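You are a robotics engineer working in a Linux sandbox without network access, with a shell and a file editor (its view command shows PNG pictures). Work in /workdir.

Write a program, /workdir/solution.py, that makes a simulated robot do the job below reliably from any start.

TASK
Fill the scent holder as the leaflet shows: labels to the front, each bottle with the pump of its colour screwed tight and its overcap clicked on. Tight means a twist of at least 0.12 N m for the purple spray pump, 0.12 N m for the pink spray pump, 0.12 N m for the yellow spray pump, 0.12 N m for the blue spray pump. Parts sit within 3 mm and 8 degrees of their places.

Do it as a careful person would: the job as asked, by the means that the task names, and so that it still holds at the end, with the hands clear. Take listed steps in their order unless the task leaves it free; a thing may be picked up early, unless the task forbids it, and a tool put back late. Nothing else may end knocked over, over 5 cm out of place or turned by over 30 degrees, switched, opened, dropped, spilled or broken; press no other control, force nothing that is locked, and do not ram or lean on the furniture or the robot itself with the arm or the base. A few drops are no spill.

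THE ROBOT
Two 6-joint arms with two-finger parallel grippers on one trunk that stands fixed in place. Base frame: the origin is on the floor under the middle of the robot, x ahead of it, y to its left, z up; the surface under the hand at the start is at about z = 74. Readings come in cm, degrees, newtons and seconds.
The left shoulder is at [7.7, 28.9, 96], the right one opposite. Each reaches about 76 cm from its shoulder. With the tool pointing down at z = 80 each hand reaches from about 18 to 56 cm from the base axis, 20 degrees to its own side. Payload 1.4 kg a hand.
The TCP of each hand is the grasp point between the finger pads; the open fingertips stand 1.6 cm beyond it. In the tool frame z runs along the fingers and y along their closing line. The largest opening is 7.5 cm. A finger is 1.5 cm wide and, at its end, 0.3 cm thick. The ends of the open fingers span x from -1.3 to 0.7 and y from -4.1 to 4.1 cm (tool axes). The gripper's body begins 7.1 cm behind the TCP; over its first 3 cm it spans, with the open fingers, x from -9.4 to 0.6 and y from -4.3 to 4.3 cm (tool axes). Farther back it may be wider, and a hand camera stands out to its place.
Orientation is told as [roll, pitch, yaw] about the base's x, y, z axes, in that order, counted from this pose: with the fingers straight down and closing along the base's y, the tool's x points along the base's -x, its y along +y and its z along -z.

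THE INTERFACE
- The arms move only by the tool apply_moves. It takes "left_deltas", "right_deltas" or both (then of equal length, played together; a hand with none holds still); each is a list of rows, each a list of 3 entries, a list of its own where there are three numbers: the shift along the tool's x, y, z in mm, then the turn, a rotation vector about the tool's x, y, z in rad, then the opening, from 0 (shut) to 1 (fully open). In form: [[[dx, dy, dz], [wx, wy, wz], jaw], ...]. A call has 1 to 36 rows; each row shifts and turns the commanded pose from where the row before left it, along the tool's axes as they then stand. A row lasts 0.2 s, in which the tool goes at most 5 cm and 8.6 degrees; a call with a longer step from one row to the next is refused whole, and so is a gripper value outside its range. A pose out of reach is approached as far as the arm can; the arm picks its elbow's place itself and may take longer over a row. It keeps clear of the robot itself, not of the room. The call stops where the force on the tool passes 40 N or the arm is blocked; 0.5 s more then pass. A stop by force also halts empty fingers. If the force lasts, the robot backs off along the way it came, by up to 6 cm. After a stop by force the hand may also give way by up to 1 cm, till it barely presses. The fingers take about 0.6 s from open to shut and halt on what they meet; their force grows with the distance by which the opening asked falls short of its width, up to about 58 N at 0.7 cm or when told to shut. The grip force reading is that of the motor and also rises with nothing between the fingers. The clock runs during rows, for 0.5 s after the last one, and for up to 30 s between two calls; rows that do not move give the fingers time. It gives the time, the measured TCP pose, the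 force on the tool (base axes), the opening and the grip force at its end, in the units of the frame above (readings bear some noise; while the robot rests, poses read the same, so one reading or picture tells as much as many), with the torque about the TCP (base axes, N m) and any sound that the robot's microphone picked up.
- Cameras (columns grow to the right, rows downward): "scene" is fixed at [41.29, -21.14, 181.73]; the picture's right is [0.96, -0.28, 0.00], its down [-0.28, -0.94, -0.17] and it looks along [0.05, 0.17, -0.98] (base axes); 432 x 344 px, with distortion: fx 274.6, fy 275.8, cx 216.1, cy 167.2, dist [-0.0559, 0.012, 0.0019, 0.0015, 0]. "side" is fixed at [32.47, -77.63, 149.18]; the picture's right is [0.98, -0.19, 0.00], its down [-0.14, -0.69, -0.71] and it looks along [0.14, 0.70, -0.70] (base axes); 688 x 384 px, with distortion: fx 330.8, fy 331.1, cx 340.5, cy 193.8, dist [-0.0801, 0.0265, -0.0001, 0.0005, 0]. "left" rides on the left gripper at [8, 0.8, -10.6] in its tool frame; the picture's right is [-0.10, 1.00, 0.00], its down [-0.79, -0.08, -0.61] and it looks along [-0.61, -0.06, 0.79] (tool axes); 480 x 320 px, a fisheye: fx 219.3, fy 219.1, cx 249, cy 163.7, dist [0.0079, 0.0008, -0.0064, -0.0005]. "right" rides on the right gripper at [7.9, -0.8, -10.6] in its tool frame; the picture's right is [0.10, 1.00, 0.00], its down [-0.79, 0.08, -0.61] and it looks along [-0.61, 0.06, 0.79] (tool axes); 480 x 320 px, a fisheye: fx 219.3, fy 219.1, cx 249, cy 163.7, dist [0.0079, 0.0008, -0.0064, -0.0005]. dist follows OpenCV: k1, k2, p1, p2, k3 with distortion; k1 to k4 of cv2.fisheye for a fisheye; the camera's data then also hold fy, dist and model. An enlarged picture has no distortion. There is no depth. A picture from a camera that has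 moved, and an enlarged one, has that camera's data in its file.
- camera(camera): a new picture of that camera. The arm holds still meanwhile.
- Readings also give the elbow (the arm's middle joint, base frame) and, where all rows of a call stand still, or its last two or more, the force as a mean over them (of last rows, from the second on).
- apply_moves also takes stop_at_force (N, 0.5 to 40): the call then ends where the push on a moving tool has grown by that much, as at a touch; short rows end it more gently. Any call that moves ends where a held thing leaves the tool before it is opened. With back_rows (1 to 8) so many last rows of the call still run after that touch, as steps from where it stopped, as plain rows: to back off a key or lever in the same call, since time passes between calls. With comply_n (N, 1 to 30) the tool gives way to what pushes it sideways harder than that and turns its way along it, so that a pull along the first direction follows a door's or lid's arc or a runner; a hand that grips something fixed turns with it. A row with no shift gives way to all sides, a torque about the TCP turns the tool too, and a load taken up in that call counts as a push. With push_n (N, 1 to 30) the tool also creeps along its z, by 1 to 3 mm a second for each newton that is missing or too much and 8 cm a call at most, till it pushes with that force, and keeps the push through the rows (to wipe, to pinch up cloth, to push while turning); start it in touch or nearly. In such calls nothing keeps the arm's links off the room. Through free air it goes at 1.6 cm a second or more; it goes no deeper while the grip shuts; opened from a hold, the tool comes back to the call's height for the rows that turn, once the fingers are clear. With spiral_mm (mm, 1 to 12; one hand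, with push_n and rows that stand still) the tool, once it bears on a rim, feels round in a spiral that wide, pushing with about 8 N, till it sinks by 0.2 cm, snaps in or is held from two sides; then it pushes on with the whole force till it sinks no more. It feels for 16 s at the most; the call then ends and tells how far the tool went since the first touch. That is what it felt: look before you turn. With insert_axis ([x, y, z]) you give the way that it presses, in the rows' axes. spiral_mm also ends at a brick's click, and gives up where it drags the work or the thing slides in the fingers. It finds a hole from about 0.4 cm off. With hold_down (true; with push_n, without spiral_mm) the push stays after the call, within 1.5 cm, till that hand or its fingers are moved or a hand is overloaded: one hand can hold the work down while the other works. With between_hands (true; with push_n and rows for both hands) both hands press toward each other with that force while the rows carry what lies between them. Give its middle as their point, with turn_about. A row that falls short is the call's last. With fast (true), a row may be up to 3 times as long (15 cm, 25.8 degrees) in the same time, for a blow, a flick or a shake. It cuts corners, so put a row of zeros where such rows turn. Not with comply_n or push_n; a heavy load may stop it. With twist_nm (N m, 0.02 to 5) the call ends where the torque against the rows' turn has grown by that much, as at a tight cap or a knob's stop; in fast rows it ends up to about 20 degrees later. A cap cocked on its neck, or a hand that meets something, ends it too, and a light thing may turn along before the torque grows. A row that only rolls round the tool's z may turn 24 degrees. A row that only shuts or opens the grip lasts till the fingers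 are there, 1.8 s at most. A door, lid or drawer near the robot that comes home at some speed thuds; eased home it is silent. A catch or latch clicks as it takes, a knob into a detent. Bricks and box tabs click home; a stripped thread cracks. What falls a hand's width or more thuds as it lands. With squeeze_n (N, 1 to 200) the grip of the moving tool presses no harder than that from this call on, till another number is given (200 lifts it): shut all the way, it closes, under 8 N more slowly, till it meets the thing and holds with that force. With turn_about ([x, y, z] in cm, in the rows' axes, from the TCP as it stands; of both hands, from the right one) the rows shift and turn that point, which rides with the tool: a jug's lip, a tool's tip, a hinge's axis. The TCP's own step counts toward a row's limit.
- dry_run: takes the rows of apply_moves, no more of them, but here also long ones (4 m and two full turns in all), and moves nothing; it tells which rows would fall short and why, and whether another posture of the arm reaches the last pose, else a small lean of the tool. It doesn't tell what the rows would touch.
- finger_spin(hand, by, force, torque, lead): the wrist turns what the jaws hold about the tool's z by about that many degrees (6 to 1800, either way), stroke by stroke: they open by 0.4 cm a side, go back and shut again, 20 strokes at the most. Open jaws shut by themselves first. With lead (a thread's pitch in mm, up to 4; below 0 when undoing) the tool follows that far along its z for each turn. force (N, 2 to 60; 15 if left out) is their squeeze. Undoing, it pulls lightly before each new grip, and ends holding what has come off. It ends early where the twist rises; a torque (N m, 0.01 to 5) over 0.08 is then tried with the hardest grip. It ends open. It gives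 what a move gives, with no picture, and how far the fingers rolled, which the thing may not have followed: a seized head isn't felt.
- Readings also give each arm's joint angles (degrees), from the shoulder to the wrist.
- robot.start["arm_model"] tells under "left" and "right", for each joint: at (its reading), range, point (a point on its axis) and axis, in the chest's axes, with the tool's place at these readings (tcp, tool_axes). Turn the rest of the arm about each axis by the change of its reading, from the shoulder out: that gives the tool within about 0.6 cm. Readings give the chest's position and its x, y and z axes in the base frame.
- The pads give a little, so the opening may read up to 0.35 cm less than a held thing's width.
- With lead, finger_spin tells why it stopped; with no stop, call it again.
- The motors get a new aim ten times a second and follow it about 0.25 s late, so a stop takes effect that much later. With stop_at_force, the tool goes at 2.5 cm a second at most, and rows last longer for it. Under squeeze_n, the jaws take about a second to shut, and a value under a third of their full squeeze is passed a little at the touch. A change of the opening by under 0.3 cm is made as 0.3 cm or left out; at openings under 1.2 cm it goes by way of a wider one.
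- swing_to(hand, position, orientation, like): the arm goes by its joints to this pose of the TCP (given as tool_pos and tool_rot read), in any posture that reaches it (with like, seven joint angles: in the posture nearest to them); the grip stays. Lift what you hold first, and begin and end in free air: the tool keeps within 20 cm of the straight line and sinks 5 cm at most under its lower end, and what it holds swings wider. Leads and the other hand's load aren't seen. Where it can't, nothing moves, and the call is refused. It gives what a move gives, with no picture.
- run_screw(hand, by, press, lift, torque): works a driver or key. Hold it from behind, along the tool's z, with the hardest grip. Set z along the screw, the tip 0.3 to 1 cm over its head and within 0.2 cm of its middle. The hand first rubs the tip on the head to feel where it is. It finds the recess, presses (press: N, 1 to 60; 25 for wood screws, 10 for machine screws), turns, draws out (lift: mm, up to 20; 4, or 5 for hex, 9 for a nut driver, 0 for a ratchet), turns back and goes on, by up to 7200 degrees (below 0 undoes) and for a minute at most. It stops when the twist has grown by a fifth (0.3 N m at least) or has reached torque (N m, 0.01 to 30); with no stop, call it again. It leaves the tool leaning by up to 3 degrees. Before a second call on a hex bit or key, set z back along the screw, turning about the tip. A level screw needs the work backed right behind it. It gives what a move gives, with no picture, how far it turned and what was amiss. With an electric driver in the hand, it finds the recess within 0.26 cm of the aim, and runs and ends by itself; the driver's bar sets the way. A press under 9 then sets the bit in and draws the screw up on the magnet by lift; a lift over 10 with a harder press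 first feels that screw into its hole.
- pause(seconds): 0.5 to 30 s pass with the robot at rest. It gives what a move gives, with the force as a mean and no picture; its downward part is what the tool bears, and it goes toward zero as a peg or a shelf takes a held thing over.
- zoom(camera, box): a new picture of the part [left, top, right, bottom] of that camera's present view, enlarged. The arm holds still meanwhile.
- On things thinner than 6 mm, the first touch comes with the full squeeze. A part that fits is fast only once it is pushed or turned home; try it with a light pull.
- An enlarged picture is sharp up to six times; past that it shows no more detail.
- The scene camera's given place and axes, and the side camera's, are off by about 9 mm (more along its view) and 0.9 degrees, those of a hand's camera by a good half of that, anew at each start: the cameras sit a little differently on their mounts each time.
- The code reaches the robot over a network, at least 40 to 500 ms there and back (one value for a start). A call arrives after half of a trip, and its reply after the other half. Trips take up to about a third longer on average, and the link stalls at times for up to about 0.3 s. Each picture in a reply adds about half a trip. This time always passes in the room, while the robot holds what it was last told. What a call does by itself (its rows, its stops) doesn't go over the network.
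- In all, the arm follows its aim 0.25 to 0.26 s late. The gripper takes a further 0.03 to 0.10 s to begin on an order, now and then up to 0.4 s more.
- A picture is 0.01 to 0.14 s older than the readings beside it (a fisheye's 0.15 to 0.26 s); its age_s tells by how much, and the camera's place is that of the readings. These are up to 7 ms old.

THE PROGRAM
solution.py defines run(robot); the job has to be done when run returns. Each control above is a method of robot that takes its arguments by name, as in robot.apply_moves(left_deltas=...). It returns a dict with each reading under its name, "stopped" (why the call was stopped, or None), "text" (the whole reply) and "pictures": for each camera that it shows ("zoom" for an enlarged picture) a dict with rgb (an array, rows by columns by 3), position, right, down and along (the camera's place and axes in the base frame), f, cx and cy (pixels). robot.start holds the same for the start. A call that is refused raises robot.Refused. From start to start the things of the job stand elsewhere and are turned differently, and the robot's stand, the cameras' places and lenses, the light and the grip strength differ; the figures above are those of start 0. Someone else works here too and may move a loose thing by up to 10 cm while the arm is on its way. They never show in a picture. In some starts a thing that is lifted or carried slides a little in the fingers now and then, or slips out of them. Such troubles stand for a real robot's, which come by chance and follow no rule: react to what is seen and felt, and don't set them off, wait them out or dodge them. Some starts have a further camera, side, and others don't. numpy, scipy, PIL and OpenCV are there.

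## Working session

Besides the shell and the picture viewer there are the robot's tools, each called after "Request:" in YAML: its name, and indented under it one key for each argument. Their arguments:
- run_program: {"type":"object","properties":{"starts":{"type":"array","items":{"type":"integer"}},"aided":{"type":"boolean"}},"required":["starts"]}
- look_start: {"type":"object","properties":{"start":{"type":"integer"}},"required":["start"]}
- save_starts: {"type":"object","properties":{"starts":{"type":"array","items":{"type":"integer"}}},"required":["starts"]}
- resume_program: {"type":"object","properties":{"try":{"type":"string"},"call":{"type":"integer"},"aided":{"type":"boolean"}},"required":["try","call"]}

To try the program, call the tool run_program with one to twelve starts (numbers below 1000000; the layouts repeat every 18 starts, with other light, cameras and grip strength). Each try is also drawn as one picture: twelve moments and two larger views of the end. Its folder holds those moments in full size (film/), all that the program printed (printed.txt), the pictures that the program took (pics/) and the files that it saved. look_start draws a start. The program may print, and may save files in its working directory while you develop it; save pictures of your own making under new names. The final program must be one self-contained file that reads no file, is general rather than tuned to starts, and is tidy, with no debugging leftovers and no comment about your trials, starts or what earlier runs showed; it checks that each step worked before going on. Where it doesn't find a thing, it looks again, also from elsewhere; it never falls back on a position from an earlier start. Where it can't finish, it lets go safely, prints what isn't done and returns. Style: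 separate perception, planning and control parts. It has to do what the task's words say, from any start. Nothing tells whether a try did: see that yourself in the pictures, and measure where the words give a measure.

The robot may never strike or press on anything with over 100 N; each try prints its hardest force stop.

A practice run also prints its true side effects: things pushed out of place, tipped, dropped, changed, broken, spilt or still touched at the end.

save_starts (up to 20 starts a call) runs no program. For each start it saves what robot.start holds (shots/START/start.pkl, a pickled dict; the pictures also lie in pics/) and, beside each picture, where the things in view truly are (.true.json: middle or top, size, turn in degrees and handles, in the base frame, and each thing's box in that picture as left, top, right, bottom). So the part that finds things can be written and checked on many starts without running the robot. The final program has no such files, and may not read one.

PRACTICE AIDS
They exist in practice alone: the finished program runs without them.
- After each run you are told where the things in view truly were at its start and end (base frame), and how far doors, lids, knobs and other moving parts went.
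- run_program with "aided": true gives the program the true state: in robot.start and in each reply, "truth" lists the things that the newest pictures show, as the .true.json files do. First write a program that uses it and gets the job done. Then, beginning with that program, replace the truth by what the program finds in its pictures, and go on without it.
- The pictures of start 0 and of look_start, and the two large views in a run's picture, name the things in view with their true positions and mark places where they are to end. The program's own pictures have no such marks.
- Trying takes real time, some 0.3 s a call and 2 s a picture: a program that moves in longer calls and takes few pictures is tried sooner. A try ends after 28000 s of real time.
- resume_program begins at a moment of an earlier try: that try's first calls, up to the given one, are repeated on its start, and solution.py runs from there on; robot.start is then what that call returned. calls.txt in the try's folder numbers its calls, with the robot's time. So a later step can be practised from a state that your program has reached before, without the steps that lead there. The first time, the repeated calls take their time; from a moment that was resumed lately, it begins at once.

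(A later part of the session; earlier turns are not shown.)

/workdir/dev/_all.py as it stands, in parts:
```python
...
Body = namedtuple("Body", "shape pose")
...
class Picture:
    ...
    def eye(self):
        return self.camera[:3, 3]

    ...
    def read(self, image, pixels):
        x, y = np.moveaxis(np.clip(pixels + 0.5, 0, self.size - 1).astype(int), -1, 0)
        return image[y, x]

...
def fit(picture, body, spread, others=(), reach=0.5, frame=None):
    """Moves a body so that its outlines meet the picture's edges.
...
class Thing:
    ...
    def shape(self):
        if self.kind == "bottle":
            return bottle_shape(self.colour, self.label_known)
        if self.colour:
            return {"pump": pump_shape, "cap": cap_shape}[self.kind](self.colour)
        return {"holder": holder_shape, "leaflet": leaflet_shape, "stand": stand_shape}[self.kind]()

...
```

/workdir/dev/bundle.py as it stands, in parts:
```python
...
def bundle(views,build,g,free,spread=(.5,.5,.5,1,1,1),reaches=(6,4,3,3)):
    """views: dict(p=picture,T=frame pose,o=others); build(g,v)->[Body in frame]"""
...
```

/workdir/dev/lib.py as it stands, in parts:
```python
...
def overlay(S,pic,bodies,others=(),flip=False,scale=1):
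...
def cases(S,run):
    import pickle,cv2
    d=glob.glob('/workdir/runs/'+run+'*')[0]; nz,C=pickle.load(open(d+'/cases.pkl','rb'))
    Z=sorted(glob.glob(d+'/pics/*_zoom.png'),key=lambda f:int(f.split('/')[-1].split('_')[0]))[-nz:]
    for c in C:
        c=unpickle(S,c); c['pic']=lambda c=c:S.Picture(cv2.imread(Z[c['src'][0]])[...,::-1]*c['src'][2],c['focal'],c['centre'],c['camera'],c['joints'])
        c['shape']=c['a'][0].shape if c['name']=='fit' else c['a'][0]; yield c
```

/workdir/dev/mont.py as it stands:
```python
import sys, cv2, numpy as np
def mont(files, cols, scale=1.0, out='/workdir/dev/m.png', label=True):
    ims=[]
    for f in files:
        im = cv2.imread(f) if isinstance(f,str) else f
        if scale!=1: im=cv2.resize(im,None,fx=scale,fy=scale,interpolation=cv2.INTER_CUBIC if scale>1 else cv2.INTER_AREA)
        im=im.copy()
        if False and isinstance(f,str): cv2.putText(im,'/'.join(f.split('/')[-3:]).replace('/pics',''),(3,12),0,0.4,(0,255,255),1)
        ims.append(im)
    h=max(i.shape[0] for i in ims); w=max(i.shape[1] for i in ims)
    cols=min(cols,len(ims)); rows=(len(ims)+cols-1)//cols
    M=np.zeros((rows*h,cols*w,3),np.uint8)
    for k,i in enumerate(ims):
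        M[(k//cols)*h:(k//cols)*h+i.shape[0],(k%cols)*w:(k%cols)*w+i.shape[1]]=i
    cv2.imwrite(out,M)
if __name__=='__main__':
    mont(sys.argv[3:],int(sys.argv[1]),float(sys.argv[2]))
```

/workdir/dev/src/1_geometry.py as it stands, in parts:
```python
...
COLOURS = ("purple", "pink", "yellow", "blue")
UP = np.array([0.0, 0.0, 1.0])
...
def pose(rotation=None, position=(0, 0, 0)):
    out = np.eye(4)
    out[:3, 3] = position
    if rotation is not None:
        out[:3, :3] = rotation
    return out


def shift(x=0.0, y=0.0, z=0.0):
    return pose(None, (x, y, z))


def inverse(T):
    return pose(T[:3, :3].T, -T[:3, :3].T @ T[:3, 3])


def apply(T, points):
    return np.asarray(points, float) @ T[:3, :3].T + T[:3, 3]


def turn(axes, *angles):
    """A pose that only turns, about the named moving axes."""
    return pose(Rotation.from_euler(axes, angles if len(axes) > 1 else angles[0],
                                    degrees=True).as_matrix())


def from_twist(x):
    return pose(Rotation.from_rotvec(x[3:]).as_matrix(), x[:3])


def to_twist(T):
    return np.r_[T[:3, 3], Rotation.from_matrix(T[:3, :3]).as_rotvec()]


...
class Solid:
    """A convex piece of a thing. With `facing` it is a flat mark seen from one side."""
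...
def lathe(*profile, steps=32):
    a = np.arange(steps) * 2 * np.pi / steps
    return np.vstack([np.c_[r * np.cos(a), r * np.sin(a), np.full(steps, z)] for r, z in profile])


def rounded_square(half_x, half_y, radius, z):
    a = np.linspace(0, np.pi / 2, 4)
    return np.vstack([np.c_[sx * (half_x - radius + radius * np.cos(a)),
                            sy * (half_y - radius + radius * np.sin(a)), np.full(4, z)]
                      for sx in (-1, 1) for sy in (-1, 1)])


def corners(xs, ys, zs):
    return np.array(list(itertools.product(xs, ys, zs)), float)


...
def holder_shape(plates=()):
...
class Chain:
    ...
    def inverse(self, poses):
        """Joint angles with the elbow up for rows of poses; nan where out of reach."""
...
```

Request:
run_program:
  starts: [7,0,1]

```text
start 7: the program ran to its end; ended at 385 s after 226 calls; force stops 0; side effects: scent pink is still touched; picture: runs/020_start7/film.png
truly, at the start (base frame, cm): purple scent bottle middle [62.0, 29.2, 78.9], turned -67.0 degrees; pink scent bottle middle [33.8, 14.1, 78.9], turned 148.0 degrees; yellow scent bottle middle [51.4, 29.1, 78.9], turned -20.0 degrees; blue scent bottle middle [51.7, 21.2, 78.9], turned 110.0 degrees; purple spray pump middle [52.8, -36.0, 80.0], turned -97.0 degrees; purple overcap middle [33.9, -17.8, 75.5], turned -65.0 degrees; pink spray pump middle [54.1, -24.9, 80.0], turned -97.0 degrees; pink overcap middle [38.9, -35.9, 75.5], turned -63.0 degrees; yellow spray pump middle [52.1, -41.6, 80.0], turned -97.0 degrees; yellow overcap middle [38.3, -23.9, 75.5], turned -83.0 degrees; blue spray pump middle [53.4, -30.5, 80.0], turned -97.0 degrees; blue overcap middle [43.4, -41.7, 75.5], turned -103.0 degrees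; pump stand middle [53.1, -33.3, 77.7], turned -97.0 degrees
truly, at the end (base frame, cm): purple scent bottle middle [48.0, 9.7, 79.7], turned -91.0 degrees; pink scent bottle middle [47.7, 2.5, 81.6], turned -90.0 degrees; yellow scent bottle middle [51.4, 29.1, 78.9], turned -20.0 degrees; blue scent bottle middle [51.7, 21.2, 78.9], turned 110.0 degrees; purple spray pump middle [52.8, -36.0, 80.0], turned -97.0 degrees; purple overcap middle [33.9, -17.8, 75.5], turned -65.0 degrees; pink spray pump middle [54.1, -24.9, 80.0], turned -97.0 degrees; pink overcap middle [38.9, -35.9, 75.5], turned -63.0 degrees; yellow spray pump middle [52.1, -41.6, 80.0], turned -97.0 degrees; yellow overcap middle [38.3, -23.9, 75.5], turned -83.0 degrees; blue spray pump middle [53.4, -30.5, 80.0], turned -97.0 degrees; blue overcap middle [43.4, -41.7, 75.5], turned -103.0 degrees; leaflet middle [79.2, -9.4, 87.3], turned -73.0 degrees; pump stand middle [53.1, -33.3, 77.7], turned -97.0 degrees
                                                                                                   ~^^^^^^^^^^^^^
  File "solution.py", line 1526, in seat
    self.feed(arm, goal, (0, 0, 0), depth - 0.15)
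    ~~~~~~~~~^^^^^^^^^^^^^^^^^^^^^^^^^^^^^^^^^^^^
  File "solution.py", line 1514, in feed
    raise Setback(f"the {self.held} does not go in")
<run_path>.Setback: the pink bottle does not go in

start 0: the program ran to its end; ended at 708 s after 344 calls; force stops 0; side effects: none; picture: runs/020_start0/film.png
truly, at the start (base frame, cm): purple scent bottle middle [50.6, 32.9, 78.9], turned -104.0 degrees; pink scent bottle middle [60.2, 10.0, 78.9], turned 167.0 degrees; yellow scent bottle middle [38.8, 13.2, 78.9], turned 13.0 degrees; blue scent bottle middle [51.0, 22.4, 78.9], turned -112.0 degrees; purple spray pump middle [54.6, -47.0, 80.0], turned -98.0 degrees; purple overcap middle [53.9, -28.9, 75.5], turned -115.0 degrees; pink spray pump middle [56.2, -35.9, 80.0], turned -98.0 degrees; pink overcap middle [40.7, -48.0, 75.5], turned 159.0 degrees; yellow spray pump middle [53.8, -52.5, 80.0], turned -98.0 degrees; yellow overcap middle [58.9, -21.9, 75.5], turned 32.0 degrees; blue spray pump middle [55.4, -41.4, 80.0], turned -98.0 degrees; blue overcap middle [35.3, -35.9, 75.5], turned -120.0 degrees; pump stand middle [55.0, -44.2, 77.7], turned -98.0 degrees
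truly, at the end (base frame, cm): purple scent bottle middle [48.0, 4.7, 79.7], turned -90.0 degrees; pink scent bottle middle [47.9, -2.5, 79.7], turned -90.0 degrees; yellow scent bottle middle [47.9, -9.7, 79.7], turned -90.0 degrees; blue scent bottle middle [47.9, -16.9, 79.7], turned -90.0 degrees; purple spray pump middle [54.6, -47.0, 80.0], turned -98.0 degrees; purple overcap middle [53.9, -28.9, 75.5], turned -115.0 degrees; pink spray pump middle [56.2, -35.9, 80.0], turned -98.0 degrees; pink overcap middle [40.7, -48.0, 75.5], turned 159.0 degrees; yellow spray pump middle [53.8, -52.5, 80.0], turned -98.0 degrees; yellow overcap middle [58.9, -21.9, 75.5], turned 32.0 degrees; blue spray pump middle [55.4, -41.4, 80.0], turned -98.0 degrees; blue overcap middle [35.3, -35.9, 75.5], turned -120.0 degrees; pump stand middle [55.0, -44.2, 77.7], turned -98.0 degrees; leaflet middle [79.1, 6.1, 87.3], turned -79.0 degrees

start 1: the program ran to its end; ended at 516 s after 281 calls; force stops 0; side effects: scent pink is still touched; picture: runs/020_start1/film.png
truly, at the start (base frame, cm): purple scent bottle middle [66.8, 29.3, 78.9], turned -93.0 degrees; pink scent bottle middle [40.2, 13.3, 78.9], turned -84.0 degrees; yellow scent bottle middle [40.2, 26.4, 78.9], turned -107.0 degrees; blue scent bottle middle [47.2, 16.7, 78.9], turned -72.0 degrees; purple spray pump middle [57.4, -42.5, 80.0], turned -71.0 degrees; purple overcap middle [39.3, -38.2, 75.5], turned -68.0 degrees; pink spray pump middle [53.8, -31.9, 80.0], turned -71.0 degrees; pink overcap middle [34.2, -41.7, 75.5], turned -66.0 degrees; yellow spray pump middle [59.2, -47.8, 80.0], turned -71.0 degrees; yellow overcap middle [43.5, -31.0, 75.5], turned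 150.0 degrees; blue spray pump middle [55.6, -37.2, 80.0], turned -71.0 degrees; blue overcap middle [41.7, -44.2, 75.5], turned -90.0 degrees; pump stand middle [56.5, -39.8, 77.7], turned -71.0 degrees
truly, at the end (base frame, cm): purple scent bottle middle [48.1, 4.7, 79.7], turned -90.0 degrees; pink scent bottle middle [48.0, -2.5, 81.5], turned -90.0 degrees; yellow scent bottle middle [40.2, 26.4, 78.9], turned -107.0 degrees; blue scent bottle middle [47.2, 16.7, 78.9], turned -72.0 degrees; purple spray pump middle [57.4, -42.5, 80.0], turned -71.0 degrees; purple overcap middle [39.3, -38.2, 75.5], turned -68.0 degrees; pink spray pump middle [53.8, -31.9, 80.0], turned -71.0 degrees; pink overcap middle [34.2, -41.7, 75.5], turned -66.0 degrees; yellow spray pump middle [59.2, -47.8, 80.0], turned -71.0 degrees; yellow overcap middle [43.5, -31.0, 75.5], turned 150.0 degrees; blue spray pump middle [55.6, -37.2, 80.0], turned -71.0 degrees; blue overcap middle [41.7, -44.2, 75.5], turned -90.0 degrees; leaflet middle [80.4, -14.6, 87.3], turned -94.0 degrees; pump stand middle [56.5, -39.8, 77.7], turned -71.0 degrees
                                                                                                   ~^^^^^^^^^^^^^
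  File "solution.py", line 1526, in seat
    self.feed(arm, goal, (0, 0, 0), depth - 0.15)
    ~~~~~~~~~^^^^^^^^^^^^^^^^^^^^^^^^^^^^^^^^^^^^
  File "solution.py", line 1514, in feed
    raise Setback(f"the {self.held} does not go in")
<run_path>.Setback: the pink bottle does not go in
```

```bash
cd /workdir/runs; for s in 7 0 1; do echo == $s; grep -E "feed|SEATED|bottle \[|STOP|TEXT" 020_start$s/log.txt | cut -c1-130; done; grep -A40 "seat left pink" 020_start7/log.txt | cut -c1-140 | head -24
```

```text
== 7
[60 109s] purple bottle [ 4.56  0.    0.   -0.27] left True xyz [-0.  -0.4  6.4] head 90 lean 25 xyz [48.65  9.55 74.8 ] yaw -90.2
[89 157s] feed 0 0 [-0.18  0.   -1.58] [-2.3  0.6  2. ]
[102 178s] feed 0 0 [-0.16  0.09  0.05] [-1.6  0.6  0. ]
[105 181s] SEATED [-0.07  0.   -0.03 -0.14  0.17 -1.42]
[111 195s] pink bottle [ 3.29 -8.   -4.68  0.  ] left True xyz [-0.  -0.3  6.4] head 90 lean 20 xyz [48.63  2.35 74.8 ] yaw -90.2 
[135 237s] feed 0 0 [-0.11  0.07 -1.56] [-2.5  1.   3.7]
[142 248s] feed 0 0 [-0.13  0.05 -1.59] [-2.2  1.   1.5]
[153 266s] feed 0.13 0 [-0.21  0.08 -1.56] [-3.2  1.9  3. ]
[163 283s] feed -0.13 0 [-0.09  0.09 -1.58] [-3.8  2.8  2.6]
[167 289s] feed 0 0.10 [-0.16 -0.03 -1.58] [-1.2 -0.9  3.2]
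[174 301s] feed 0 -0.10 [-0.05  0.17 -1.58] [ 1.8 -1.5  5. ]
[182 314s] feed 0.25 0 [-0.26 -0.02 -1.57] [ 4.1 -3.1  4. ]
[193 332s] feed -0.25 0 [-0.08  0.17 -1.58] [-0.4  0.8  3.5]
[201 345s] feed 0.13 0.13 [-0.22 -0.11 -1.55] [-1.8 -0.9  3.8]
[212 363s] feed -0.13 -0.13 [-0.07  0.15 -1.57] [-1.5  0.3  5.1]
[219 374s] feed 0.13 -0.13 [-0.15  0.03 -1.56] [ 0.5 -0.1  3.6]
[226 385s] feed -0.13 0.13 [-0.14  0.   -1.58] [ 2.4 -2.3  4. ]
    job.seat(arm,b); b.pose=sc.goal(b); job.locate(arm,b,0.6); say('SEATED',to_twist(inverse(sc.goal(b))@b.pose)*[1,1,1,57,57,57])
    self.feed(arm, goal, (0, 0, 0), depth - 0.15)
  File "solution.py", line 1514, in feed
== 0
[59 122s] purple bottle [5.6 0.  0.  0. ] left True xyz [-0.  -0.2  6.5] head 90 lean 10 xyz [46.34  4.76 74.8 ] yaw -89.9 lean 0.
[91 182s] feed 0 0 [-0.18  0.21 -0.03] [-1.8  1.1 -1.1]
[94 186s] SEATED [ 0.11 -0.09  0.16 -0.51 -0.19 -0.42]
[100 200s] pink bottle [ 5.6  -8.   -3.76  0.  ] left False xyz [ 0.4 -0.   6.4] head 180 lean 30 xyz [32. -6. 74.] yaw -150.0 lea
[124 260s] pink bottle [ 5.6  -8.   -3.76  0.  ] right True xyz [ 0.2 -0.   6.5] head 180 lean 15 xyz [46.36 -2.44 74.8 ] yaw -89.
[148 303s] feed 0 0 [ 0.15  0.13 -0.09] [-0.2  0.   0.4]
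[151 307s] SEATED [ 0.2   0.18  0.2  -0.1   0.53 -0.31]
[159 337s] yellow bottle [ 0.  0. -8. -8.] left False xyz [0.  0.  6.5] head -0 lean 0 xyz [32. -6. 74.] yaw -150.0 lean 0.0
[182 401s] yellow bottle [ 0. -5. -8. -8.] right True xyz [ 0.2 -0.   6.5] head 180 lean 10 xyz [46.38 -9.64 74.8 ] yaw -89.9 lean
[205 443s] feed 0 0 [-0.16 -0.09 -1.6 ] [1.9 2.5 5.2]
[213 457s] feed 0 0 [-0.13 -0.06 -1.6 ] [-2.3  0.5  3.2]
[224 478s] feed 0.13 0 [-0.07 -0.08 -1.64] [ 1.1 -0.5  3.4]
[235 498s] feed -0.13 0 [-0.19  0.05 -1.72] [-4.2 -2.   0.4]
[242 510s] feed 0 0.10 [-0.1  -0.15 -1.64] [2.9 0.5 3.8]
[253 530s] feed 0 -0.10 [-0.05 -0.03 -1.6 ] [-4.  -2.   2.6]
[262 547s] feed 0.25 0 [-0.03 -0.29 -1.63] [-1.6 -1.   3.8]
[269 560s] feed -0.25 0 [-0.16  0.15 -1.63] [-2.4 -0.1  3.1]
[281 581s] feed 0.13 0.13 [ 0.27 -0.12  0.08] [2.2 0.4 1. ]
[284 585s] SEATED [ 0.   -0.03  0.18 -0.04  0.43  0.16]
[288 604s] blue bottle [4.53 0.   0.   0.  ] left True xyz [-0.  -0.7  6.1] head 90 lean 55 xyz [ 46.4  -16.84  74.8 ] yaw -89.9 l
[318 661s] feed 0 0 [-0.24  0.04 -1.63] [-1.7  3.5  0.3]
[328 680s] feed 0 0 [-0.55  0.05 -1.56] [-1.9  0.5  2.9]
[341 703s] feed 0.13 0 [-0.21  0.13  0.04] [-0.2 -2.6 -0.7]
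[344 707s] SEATED [-0.05 -0.13  0.19 -0.59  0.06  0.13]
== 1
[59 118s] purple bottle [5.6 0.  0.  0. ] left True xyz [-0.  -0.6  6.3] head 90 lean 40 xyz [48.65  5.13 74.8 ] yaw -89.8 lean 0.
[95 180s] feed 0 0 [-0.41  0.06 -1.62] [-2.7  0.9  3.6]
[102 192s] feed 0 0 [-0.45  0.07 -1.63] [-0.3  0.3  3.4]
[110 206s] feed 0.13 0 [-0.4   0.08 -1.64] [-2.7  2.3  2.6]
[115 214s] feed -0.13 0 [-0.24  0.2  -1.61] [-2.3  1.7  2.2]
[120 223s] feed 0 0.10 [-0.26  0.01 -1.6 ] [-1.8  0.6  1.9]
[128 237s] feed 0 -0.10 [-0.35  0.22 -1.62] [-1.8  1.6  4.1]
[133 245s] feed 0.25 0 [-0.49  0.08 -1.61] [ 0.  -0.7  4.1]
[137 252s] feed -0.25 0 [-0.2   0.19 -1.63] [-2.4  1.8  3. ]
[150 275s] feed 0.13 0.13 [-0.36 -0.08  0.13] [-0.7 -0.1  1. ]
[153 279s] SEATED [-0.22  0.01 -0.13 -0.09  0.35  0.34]
[155 283s] pink bottle [ 5.05  0.    0.   -1.41] right True xyz [ 0.4 -0.   6.4] head 180 lean 30 xyz [48.67 -2.07 74.8 ] yaw -89.
[191 360s] feed 0 0 [-0.21 -0.21 -1.65] [-2.4 -1.   1.7]
[195 367s] feed 0 0 [-0.31 -0.1  -1.71] [-0.8  0.5  1.1]
[205 384s] feed 0.13 0 [-0.22 -0.28 -1.63] [-2.8 -0.8  2.2]
[210 393s] feed -0.13 0 [-0.29 -0.17 -1.68] [-3.1 -1.   1.5]
[218 407s] feed 0 0.10 [-0.28 -0.16 -1.73] [-3.2 -0.7  0.9]
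[229 426s] feed 0 -0.10 [-0.22 -0.19 -1.61] [2.8 0.8 3.9]
[239 444s] feed 0.25 0 [-0.1  -0.42 -1.58] [-4.5 -1.8  0.9]
[248 459s] feed -0.25 0 [ 0.06  0.24 -2.  ] [ 1.2 -0.5  4.2]
[257 475s] feed 0.13 0.13 [-0.04 -0.28 -1.61] [2.  0.1 4.1]
[268 493s] feed -0.13 -0.13 [-0.23 -0.14 -1.6 ] [0.5 0.9 3.3]
[273 502s] feed 0.13 -0.13 [-0.17 -0.22 -1.59] [-1.1 -0.6  3.7]
[281 516s] feed -0.13 0.13 [-0.12 -0.12 -1.62] [-0.9 -0.1  4.2]
    job.seat(arm,b); b.pose=sc.goal(b); job.locate(arm,b,0.6); say('SEATED',to_twist(inverse(sc.goal(b))@b.pose)*[1,1,1,57,57,57])
    self.feed(arm, goal, (0, 0, 0), depth - 0.15)
  File "solution.py", line 1514, in feed
[121 210s] seat left pink bottle
[121 210s] go left xyz [48.1  2.4 87.7] head -0 lean 21
[125 222s]     fit pink 0.79 xyz [48.32  2.43 78.03] yaw -90.0 lean 1.1
[126 222s]     fit wood 0.93 xyz [48.56 -1.3  73.99] yaw -0.4 lean 0.5
[127 224s]     settle [ 0.28 -0.16 -0.31] -> [-0.11  0.09 -0.21] 0.17 in 1
[132 232s]     settle [-0.11  0.09 -1.16] -> [0.03 0.01 0.11] 0.06 in 5
[135 237s] feed 0 0 [-0.11  0.07 -1.56] [-2.5  1.   3.7]
[139 244s]     settle [-0.11  0.07  0.4 ] -> [-0.02 -0.03 -0.12] 0.06 in 4
[142 248s] feed 0 0 [-0.13  0.05 -1.59] [-2.2  1.   1.5]
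[150 262s]     settle [-0.    0.04  0.37] -> [ 0.07  0.07 -0.02] 0.10 in 8
[153 266s] feed 0.13 0 [-0.21  0.08 -1.56] [-3.2  1.9  3. ]
[160 278s]     settle [-0.34  0.09  0.4 ] -> [-0.01  0.04  0.1 ] 0.05 in 7
[163 283s] feed -0.13 0 [-0.09  0.09 -1.58] [-3.8  2.8  2.6]
[164 284s]     settle [-0.08  0.19  0.38] -> [-0.05  0.    0.07] 0.05 in 1
[167 289s] feed 0 0.10 [-0.16 -0.03 -1.58] [-1.2 -0.9  3.2]
[171 296s]     settle [-0.17 -0.13  0.38] -> [ 0.05 -0.04  0.01] 0.06 in 4
[174 301s] feed 0 -0.10 [-0.05  0.17 -1.58] [ 1.8 -1.5  5. ]
[179 309s]     settle [0.2  0.15 0.37] -> [-0.    0.05 -0.05] 0.05 in 5
[182 314s] feed 0.25 0 [-0.26 -0.02 -1.57] [ 4.1 -3.1  4. ]
[190 327s]     settle [-0.51 -0.    0.38] -> [-0.07  0.01 -0.05] 0.07 in 8
[193 332s] feed -0.25 0 [-0.08  0.17 -1.58] [-0.4  0.8  3.5]
[198 340s]     settle [0.06 0.29 0.38] -> [ 0.02 -0.04  0.01] 0.04 in 5
[201 345s] feed 0.13 0.13 [-0.22 -0.11 -1.55] [-1.8 -0.9  3.8]
[209 358s]     settle [-0.36 -0.23  0.4 ] -> [-0.16  0.12  0.  ] 0.20 in 8
```

```bash
cd /workdir/runs; cd 020_start7; ls film | tail -5; python3 /workdir/dev/mont.py 4 0.8 o0125* o0126* $(ls ../020_start1/o*.jpg | tail -2); cp /workdir/dev/m.png /workdir/dev/m1.png; python3 - <<'E'
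import cv2,glob
print([ (f,cv2.imread(f).shape) for f in sorted(glob.glob('film/*.png'))[-4:]])
E
```

```text
07_189s.png
08_231s.png
09_271s.png
10_337s.png
11_385s.png
[('film/08_231s.png', (400, 640, 3)), ('film/09_271s.png', (400, 640, 3)), ('film/10_337s.png', (400, 640, 3)), ('film/11_385s.png', (400, 640, 3))]
```

View /workdir/dev/m.png

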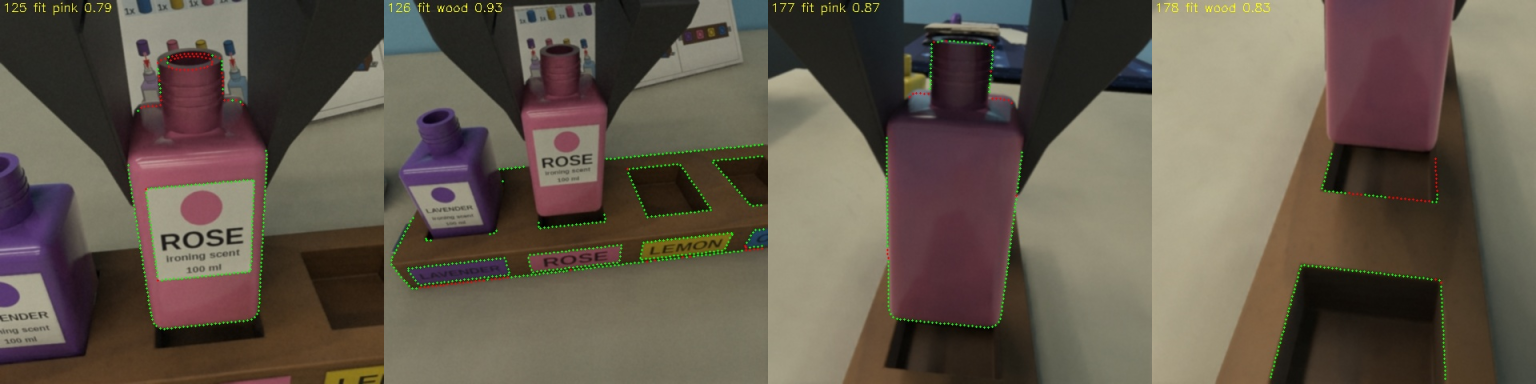

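```bash
cd /workdir/dev; cat > t11.py <<'E'
exec(open('bundle.py').read())
ims=[]
for run in ('020_start7','020_start1','020_start0'):
  C=[c for c in cases(S,run) if c['name']=='fit' and c['shape'][0].paint in COLOURS]
  for c in C:
    pic=c['pic'](); F=c['a'][4]; T0=c['a'][0].pose; out=[]
    for t in (-4,0,4):
        f=fit(pic,Body(c['shape'],F@turn('Y',t)@inverse(F)@T0),(.5,.15,.5,1,6,1),c['a'][2],.5,F)
        d=to_twist(inverse(F)@f.pose@inverse(T0)@F); out.append('%.2f %5.1f'%(f.score,np.degrees(d[4])))
    d=to_twist(inverse(F)@c['r'].pose@inverse(T0)@F)
    print(run[-1],c['n'],c['shape'][0].paint,len(c['shape']),'%.2f'%c['r'].score,d[:3].round(2),np.degrees(d[3:]).round(1),'|',' | '.join(out),'sd',np.degrees(np.sqrt(np.linalg.inv(c['r'].information+1e-3*np.eye(6))[4,4])).round(2))
    if run[-1]=='7' and c['n']>110: ims.append(overlay(S,pic,[Body(c['shape'],c['r'].pose)],c['a'][2],1)[30:430,110:370])
mont(ims,4,1.6)
E
python3 - < t11.py
```

```text
7 75 purple 4 0.78 [-0.13 -0.02  0.26] [-0.2  1.  -0.1] | 0.79   1.0 | 0.79   1.0 | 0.78   1.0 sd 0.29
7 77 purple 4 0.80 [-0.    0.    0.05] [-0.3  0.8 -0.2] | 0.79   0.8 | 0.80   0.8 | 0.80   0.8 sd 0.25
7 80 purple 4 0.82 [0.1  0.   0.22] [-0.  -0.4 -0. ] | 0.81  -0.4 | 0.82  -0.4 | 0.82  -0.4 sd 0.21
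7 119 pink 4 0.75 [-0.12 -0.01  0.36] [ 0.1  1.3 -0.3] | 0.77   0.3 | 0.75   1.3 | 0.75   1.3 sd 0.28
7 121 pink 4 0.82 [ 0.   -0.   -0.03] [ 0.3 -0.5  0.1] | 0.82  -0.5 | 0.82  -0.5 | 0.81  -0.5 sd 0.24
7 125 pink 4 0.79 [-0.02 -0.    0.04] [-0.3  0.5 -0.1] | 0.79   0.5 | 0.79   0.5 | 0.79   0.5 sd 0.18
1 80 purple 4 0.76 [ 0.19 -0.01  0.34] [-0.2 -0.8  0.2] | 0.76  -0.9 | 0.75  -0.8 | 0.88   2.3 sd 0.31
1 82 purple 4 0.89 [0.04 0.   0.09] [-0.1  3.2  0. ] | 0.74   0.0 | 0.89   3.2 | 0.89   3.3 sd 0.3
1 85 purple 4 0.89 [0.14 0.   0.2 ] [-0.  -0.3 -0.1] | 0.90  -0.3 | 0.90  -0.3 | 0.90  -0.3 sd 0.29
1 172 pink 4 0.78 [-0.1   0.02  0.2 ] [-0.4  0.8  0.2] | 0.76   0.6 | 0.78   0.9 | 0.77   1.2 sd 0.9
1 174 pink 4 0.81 [ 0.05 -0.01  0.04] [-0.3 -1.2 -0.1] | 0.87  -2.3 | 0.89  -2.1 | 0.78  -0.9 sd 0.91
1 177 pink 4 0.87 [ 0.   -0.   -0.04] [ 0.2  0.3 -0.1] | 0.87   0.2 | 0.87   0.3 | 0.86   0.4 sd 0.69
0 68 purple 4 0.73 [-0.12 -0.01  0.27] [-0.1 -0.3 -0.1] | 0.70  -0.2 | 0.73  -0.3 | 0.75  -0.3 sd 0.25
0 70 purple 4 0.80 [ 0.07 -0.02 -0.14] [ 0.2 -0.3 -0.1] | 0.74   0.2 | 0.79  -0.3 | 0.73   0.2 sd 0.19
0 73 purple 4 0.74 [-0.12  0.01  0.25] [-0.3  1.  -0. ] | 0.74   1.0 | 0.74   1.0 | 0.75   1.0 sd 0.16
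0 108 pink 4 0.79 [ 0.09 -0.01  0.42] [0.  1.1 0.1] | 0.78   1.5 | 0.79   1.1 | 0.85   2.9 sd 0.79
0 110 pink 4 0.82 [-0.05  0.01 -0.18] [-0.8  1.1 -0.1] | 0.82   0.9 | 0.81   1.2 | 0.74  -1.0 sd 0.84
0 112 pink 4 0.79 [ 0.03 -0.01  0.01] [ 0.  -0.4  0.1] | 0.82  -0.1 | 0.80  -0.4 | 0.79  -0.2 sd 0.87
0 136 pink 4 0.74 [-0.05  0.01  0.02] [-0.3  0.2  0.1] | 0.73  -0.3 | 0.74   0.2 | 0.74   0.3 sd 0.41
0 138 pink 4 0.81 [ 0.02  0.01 -0.01] [-0.4  0.2 -0.1] | 0.81   0.1 | 0.81   0.2 | 0.81   0.2 sd 0.34
0 141 pink 4 0.80 [ 0.01 -0.    0.01] [ 0.1  0.6 -0. ] | 0.80   0.5 | 0.80   0.6 | 0.79   0.6 sd 0.26
0 167 yellow 3 0.83 [-0.19 -0.01  0.22] [-0.1  0.7 -0.1] | 0.84   0.7 | 0.83   0.7 | 0.82   0.8 sd 0.24
0 169 yellow 3 0.79 [ 0.01 -0.01 -0.01] [ 0.2 -0.1  0.2] | 0.79  -0.1 | 0.79  -0.1 | 0.76  -0.1 sd 0.22
0 171 yellow 3 0.78 [-0.04  0.    0.05] [-0.1  0.4 -0. ] | 0.78   0.3 | 0.77   0.4 | 0.78   0.4 sd 0.32
0 193 yellow 4 0.76 [-0.17  0.01  0.23] [-0.1 -0.1 -0. ] | 0.76  -0.2 | 0.76  -0.1 | 0.86   0.6 sd 0.32
0 195 yellow 4 0.68 [ 0.02  0.02 -0.05] [-0.1 -0.8 -0.1] | 0.67  -0.8 | 0.68  -0.8 | 0.68  -0.7 sd 0.32
0 198 yellow 4 0.64 [0.01 0.   0.01] [0.3 0.5 0.1] | 0.65   0.4 | 0.64   0.5 | 0.66   0.5 sd 0.24
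0 302 blue 4 0.93 [ 0.07 -0.01  0.11] [-0.4  0.6 -0.1] | 0.88   0.5 | 0.93   0.6 | 0.93   0.8 sd 0.53
0 304 blue 4 0.84 [-0.01  0.01  0.06] [-0.6  1.2  0.2] | 0.84   1.1 | 0.83   1.3 | 0.83   1.4 sd 0.6
0 308 blue 4 0.87 [ 0.    0.01 -0.05] [-0.3 -1.2 -0.4] | 0.89  -1.7 | 0.85  -1.3 | 0.85  -1.0 sd 0.48
```

View /workdir/dev/m.png

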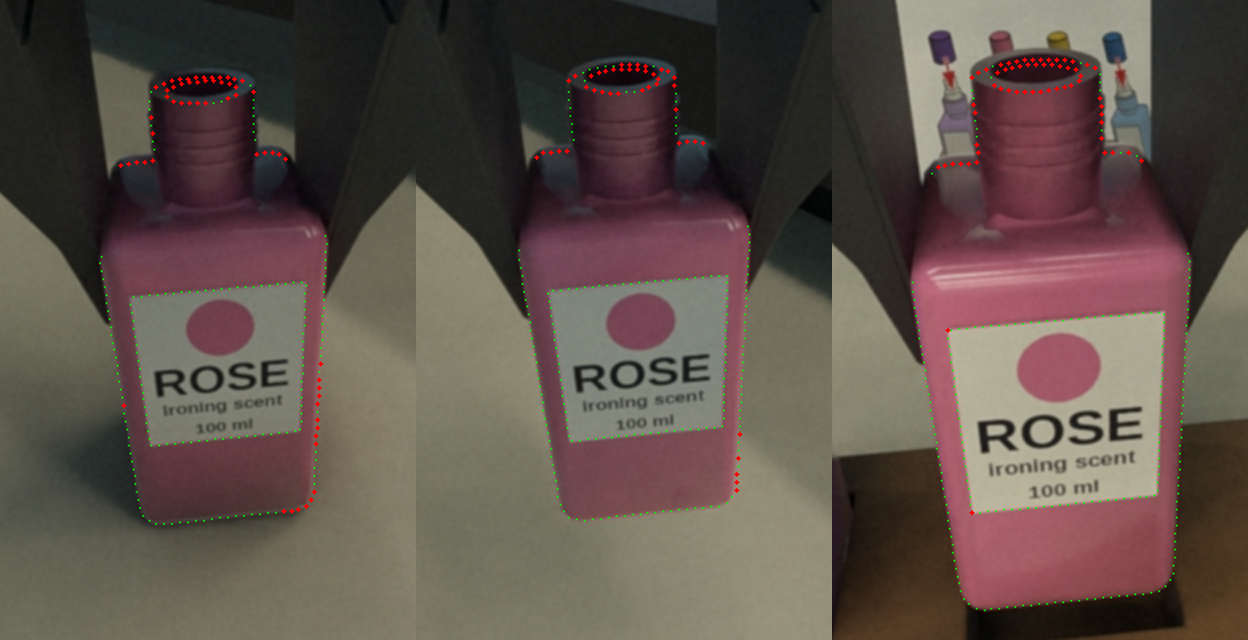

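```bash
cd /workdir/dev; cat > t11.py <<'E'
exec(open('bundle.py').read())
ims=[]
for run in ('020_start7','020_start1','020_start0'):
  C=[c for c in cases(S,run) if c['name']=='fit' and c['shape'][0].paint in COLOURS]
  for c in C[::2]:
    pic=c['pic'](); F=c['a'][4]; T0=c['r'].pose; out=[]; best=c['r']
    cov=np.linalg.inv(c['r'].information+np.diag(np.r_[.5,.15,.5,np.radians([1,6,1])]**-2)); w=cov[4]/cov[4,4]
    for t in (-4,-2,0,2,4):
        f=fit(pic,Body(c['shape'],F@from_twist(w*np.radians(t))@inverse(F)@T0),(.5,.15,.5,1,6,1),c['a'][2],.05,F)
        d=to_twist(inverse(F)@f.pose@inverse(T0)@F); out.append('%.2f %5.1f'%(f.score,np.degrees(d[4]))); best=max(best,f,key=lambda r:r.score)
    print(run[-1],c['n'],c['shape'][0].paint,len(c['shape']),'%.2f'%c['r'].score,'|',' | '.join(out),(best.pose[:3,3]-T0[:3,3]).round(2))
    if run[-1]=='7': ims.append(overlay(S,pic,[Body(c['shape'],best.pose)],c['a'][2],1)[30:430,110:370])
mont(ims,4,1.6)
E
python3 - < t11.py
```

```text
7 75 purple 4 0.78 | 0.69  -3.2 | 0.67  -1.2 | 0.78   0.0 | 0.76   1.8 | 0.72   2.4 [0. 0. 0.]
7 80 purple 4 0.82 | 0.65  -1.4 | 0.81  -0.0 | 0.82   0.0 | 0.81   0.0 | 0.80   0.6 [ 0.  0. -0.]
7 121 pink 4 0.82 | 0.69  -3.0 | 0.81  -0.1 | 0.81   0.0 | 0.80   0.1 | 0.80   0.1 [0. 0. 0.]
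1 80 purple 4 0.76 | 0.76  -0.4 | 0.75  -0.1 | 0.75  -0.0 | 0.88   3.1 | 0.83   3.9 [-0.31  0.03 -0.13]
1 85 purple 4 0.89 | 0.89  -0.1 | 0.89  -0.0 | 0.90   0.0 | 0.90   0.0 | 0.90   0.1 [ 0. -0. -0.]
1 174 pink 4 0.81 | 0.73  -2.6 | 0.88  -1.0 | 0.77   0.2 | 0.78   0.4 | 0.78   0.6 [ 0.    0.1  -0.06]
0 68 purple 4 0.73 | 0.70  -2.1 | 0.80  -0.4 | 0.67   0.5 | 0.67   0.6 | 0.71   0.9 [-0.01  0.03  0.11]
0 73 purple 4 0.74 | 0.73  -1.5 | 0.72  -0.6 | 0.75   0.0 | 0.77   0.1 | 0.78   0.1 [ 0.02 -0.   -0.05]
0 110 pink 4 0.82 | 0.82  -0.2 | 0.82  -0.0 | 0.82   0.3 | 0.80   0.4 | 0.81   0.5 [0. 0. 0.]
0 136 pink 4 0.74 | 0.76  -0.3 | 0.75  -0.0 | 0.75   0.0 | 0.73   0.1 | 0.74   0.2 [-0.01  0.    0.02]
0 141 pink 4 0.80 | 0.81  -0.1 | 0.80  -0.0 | 0.80   0.0 | 0.79   0.0 | 0.81   0.2 [ 0.01  0.01 -0.02]
0 169 yellow 3 0.79 | 0.74  -0.8 | 0.74  -0.6 | 0.77   0.0 | 0.76   0.2 | 0.74   0.8 [0. 0. 0.]
0 193 yellow 4 0.76 | 0.71  -0.2 | 0.75  -0.0 | 0.75   0.0 | 0.76   0.1 | 0.71   0.1 [0. 0. 0.]
0 198 yellow 4 0.64 | 0.58  -0.8 | 0.64  -0.0 | 0.65  -0.0 | 0.64   0.2 | 0.46   1.7 [ 0. -0.  0.]
0 304 blue 4 0.84 | 0.84  -0.1 | 0.82  -0.0 | 0.83   0.1 | 0.84   0.2 | 0.83   0.5 [-0.01  0.01 -0.01]
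```

View /workdir/dev/m.png

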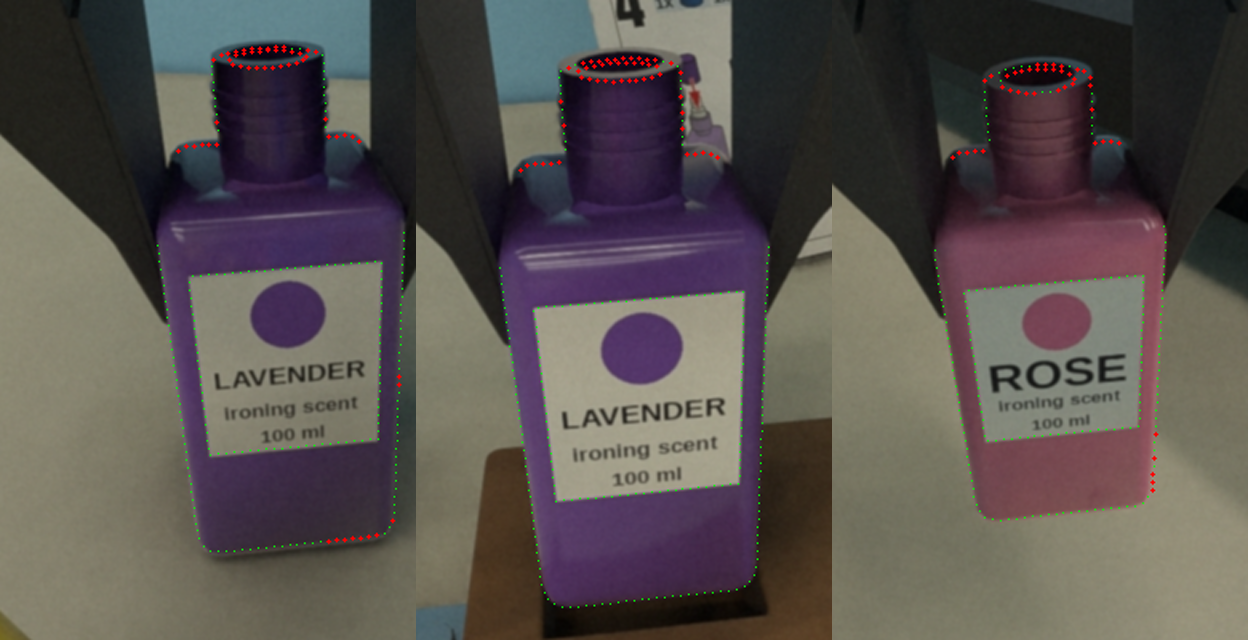

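```bash
cd /workdir/dev; cat > t10.py <<'E'
exec(open('bundle.py').read())
views=[]
for c in cases(S,'018'):
    views.append(dict(p=c['pic'](),T=c['r'].pose@shift(y=10.8,z=-.07),o=[b for b in c['a'][2] if b.shape[0].paint=='dark' or (b.shape[0].paint in COLOURS and b.shape[0].paint!='purple')]))
def build(g,v):
    col=v.get('solo','purple')
    r=g['r'];w=g['w'];rt=g['rt']
    body=[rounded_square(w-h+h*np.sin(a),w-h+h*np.sin(a),r*np.sin(a)+1e-3,z) for a in np.linspace(0,np.pi/2,4) for h,z in ((g['rbh'],g['rb']*(1-np.cos(a))),(rt,g['h']-g['rz']+g['rz']*np.cos(a)))]
    sh=[Solid(np.vstack(body),col),Solid(lathe((g['nr'],g['h']),(g['nr'],g['top'])),col),Solid(lathe((g['mr'],g['top'])),'hole',UP),Solid(lathe((g['tr'],g['top'])),'any',UP)]
    if v.get('lab',1): sh.append(Solid(corners((-g['lw'],g['lw']),[-w-g['lt']],(g['l0'],g['l1'])),'white',(0,-1,0)))
    if 'solo' in v: return [Body(sh,np.eye(4))]
    return [Body(sh,shift(g['x'],g['y'],g['z'])@turn('Z',-90+10*g['yaw'])),Body(holder_shape(COLOURS),shift(y=-10.8))]
g=dict(rb=.3,rbh=.3,x=.04,y=-.06,z=.8,yaw=0,r=.5,rt=.5,rz=.5,w=2.1,h=7.78,nr=.975,tr=.95,mr=.68,top=9.8,lw=1.605,l0=2.97,l1=6.8,lt=0.02)
for run in ('020_start7','020_start1','020_start0'):
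  C=[c for c in cases(S,run) if c['name']=='fit' and c['shape'][0].paint in COLOURS and len(c['shape'])==4]
  for c in C[::2][:4]:
    v=dict(p=c['pic'](),o=c['a'][2],solo=c['shape'][0].paint); sh=build(g,v)[0].shape; F=c['a'][4]
    sh=[Solid(sh[0].points,None),*sh[1:]]
    f=max((fit(v['p'],Body(sh,F@turn('Y',t)@inverse(F)@c['r'].pose),(.5,.15,.5,1,6,1),v['o'],.3,F) for t in (-4,-2,0,2,4)),key=lambda r:r.score)
    v['T']=f.pose; views.append(v); print(run[-1],c['n'],round(f.score,2),np.degrees(to_twist(inverse(F)@f.pose@inverse(c['r'].pose)@F)[4]).round(1))
g=bundle(views,build,g,'rb rbh lt x y yaw r rt rz w h nr tr mr top lw l0 l1'.split(),reaches=(4,3,3))
mont([overlay(S,v['p'],v['B'],v['o'],1)[30:430,110:370] for v in views[9:19]],5,1.2)
E
python3 - < t10.py
```

```text
7 75 0.74 -0.2
7 80 0.64 -1.0
7 121 0.67 -0.1
1 80 0.83 4.0
1 85 0.83 0.4
1 174 0.71 5.5
0 68 0.75 -0.2
0 73 0.77 -1.0
0 110 0.81 -0.8
0 136 0.75 -0.8
[0.163 0.261 0.188 0.191 0.203 0.21  0.234 0.173 0.167 0.747 0.749 0.327 0.363 0.235 0.784 0.301 0.273 0.45  0.386]
[0.161 0.279 0.182 0.174 0.167 0.211 0.206 0.157 0.146 0.523 0.39  0.329 0.308 0.235 0.602 0.293 0.286 0.406 0.304]
[0.162 0.296 0.186 0.192 0.166 0.215 0.2   0.155 0.14  0.482 0.355 0.324 0.304 0.233 0.49  0.273 0.329 0.452 0.313]
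rb=0.494(0.072) rbh=0.360(0.049) lt=0.051(0.011) x=0.050(0.012) y=-0.062(0.009) yaw=-0.006(0.015) r=0.486(0.035) rt=0.535(0.075) rz=0.487(0.049) w=2.080(0.008) h=7.798(0.028) nr=0.973(0.005) tr=0.975(0.007) mr=0.683(0.008) top=9.802(0.011) lw=1.596(0.004) l0=2.966(0.013) l1=6.790(0.012)
```

View /workdir/dev/m.png

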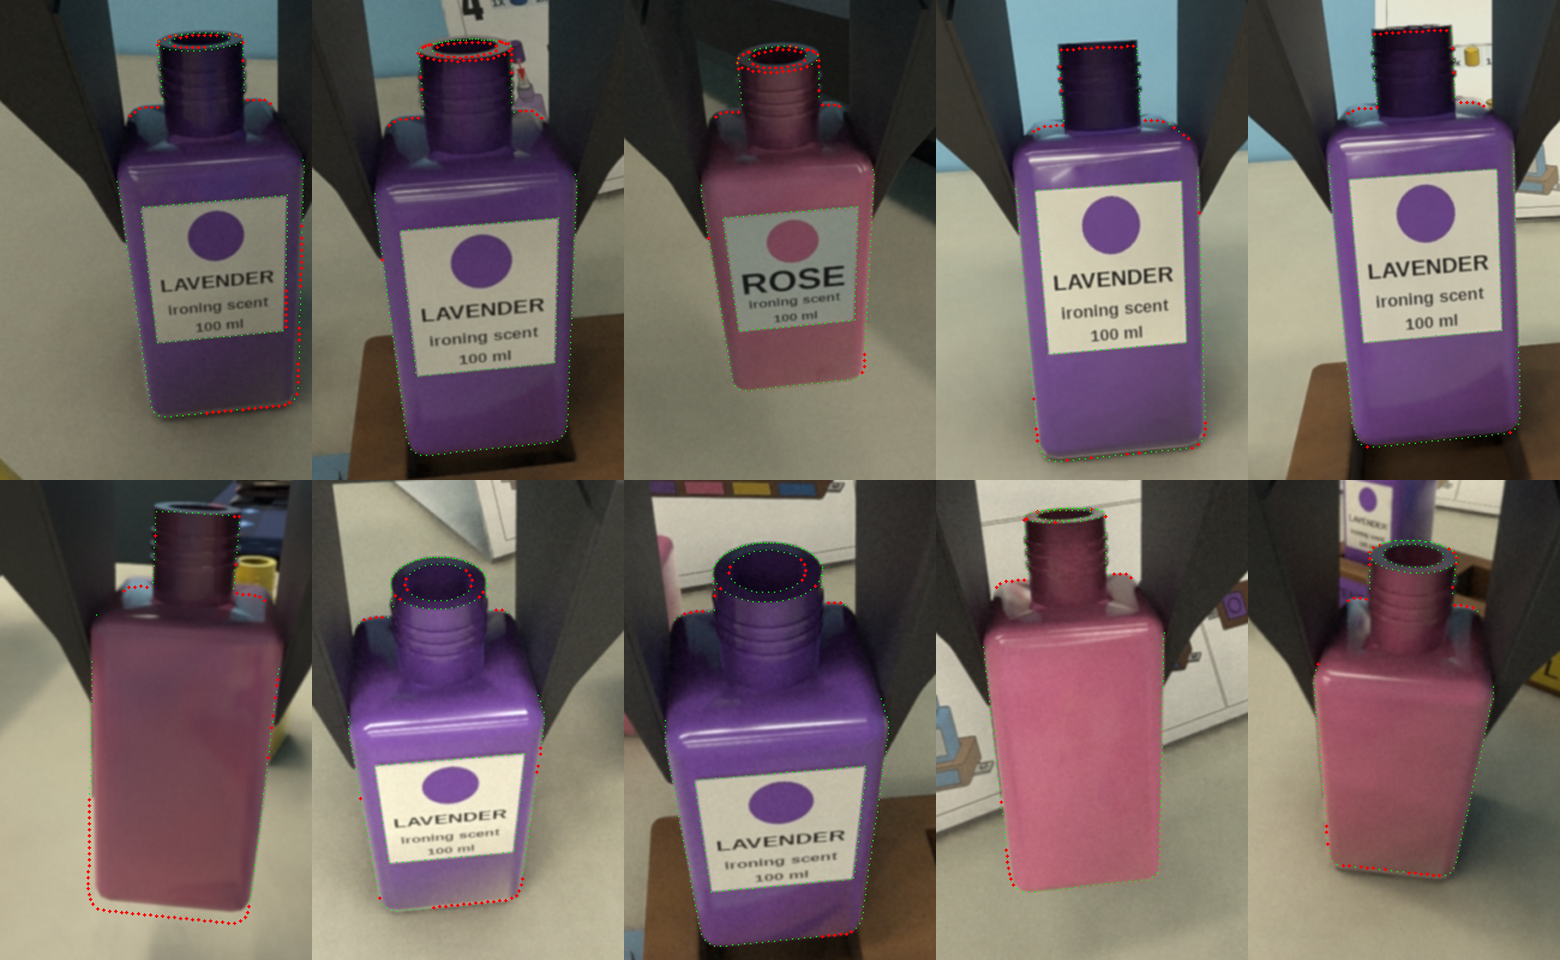

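```bash
cd /workdir/dev; python3 - <<'E'
s=open('t10.py').read()
s=s[:s.index("g=bundle(")]+'''
solo=[v for k,v in enumerate(views[9:]) if k in (0,1,2,3,4,6,7)]
for v in solo: print(v['p'].focal,v['p'].centre,apply(inverse(v['T']),v['p'].eye))
g['top']=9.93; g['h']=7.9
g=bundle(solo,build,g,'rb rbh lt r rt rz h nr tr mr top lw l0 l1'.split(),reaches=(6,4,3,3))
mont([overlay(S,v['p'],v['B'],v['o'],1)[20:440,110:390] for v in solo],4,1.4)
'''
open('t12.py','w').write(s)
E
python3 - < t12.py; ls /workdir/runs/020_start1/pics | sed -n 60,64p; cat $(ls /workdir/runs/020_start1/pics/*zoom.json | tail -1)
```

```text
7 75 0.74 -0.2
7 80 0.64 -1.0
7 121 0.67 -0.1
1 80 0.83 4.0
1 85 0.83 0.4
1 174 0.71 5.5
0 68 0.75 -0.2
0 73 0.77 -1.0
0 110 0.81 -0.8
0 136 0.75 -0.8
439.1 [190.8 300.9] [ -0.664 -12.081  12.278]
482.5 [230.  292.8] [ -0.704 -12.056  12.609]
409.7 [230.4 300.4] [ -0.528 -11.548  13.461]
464.9 [212.8 319.2] [ -0.4   -14.087   9.404]
471.2 [210.9 338. ] [ -0.423 -14.07    9.801]
484.5 [256.7 277.6] [-0.641 -9.969 16.18 ]
552.7 [241.5 274.7] [-0.659 -9.962 16.186]
[0.463 0.188 0.287 0.318 0.177 0.623 0.348]
[0.315 0.163 0.219 0.218 0.133 0.21  0.163]
[0.291 0.162 0.212 0.206 0.129 0.169 0.146]
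[0.295 0.157 0.21  0.211 0.133 0.167 0.148]
rb=0.569(0.100) rbh=0.394(0.066) lt=-0.033(0.028) r=0.550(0.045) rt=0.330(0.110) rz=0.494(0.125) h=7.829(0.086) nr=0.974(0.008) tr=0.979(0.011) mr=0.691(0.012) top=9.980(0.050) lw=1.609(0.008) l0=2.940(0.042) l1=6.840(0.046)
062_zoom.png
065_zoom.json
065_zoom.png
067_zoom.json
067_zoom.png
{"position": [48.96, -15.02, 90.85], "right": [-0.9955, -0.0871, -0.037], "down": [-0.0705, 0.4214, 0.9041], "along": [-0.0632, 0.9027, -0.4257], "f": 488.7, "cx": 178.7, "cy": 493.8, "age_s": 0.241}
```

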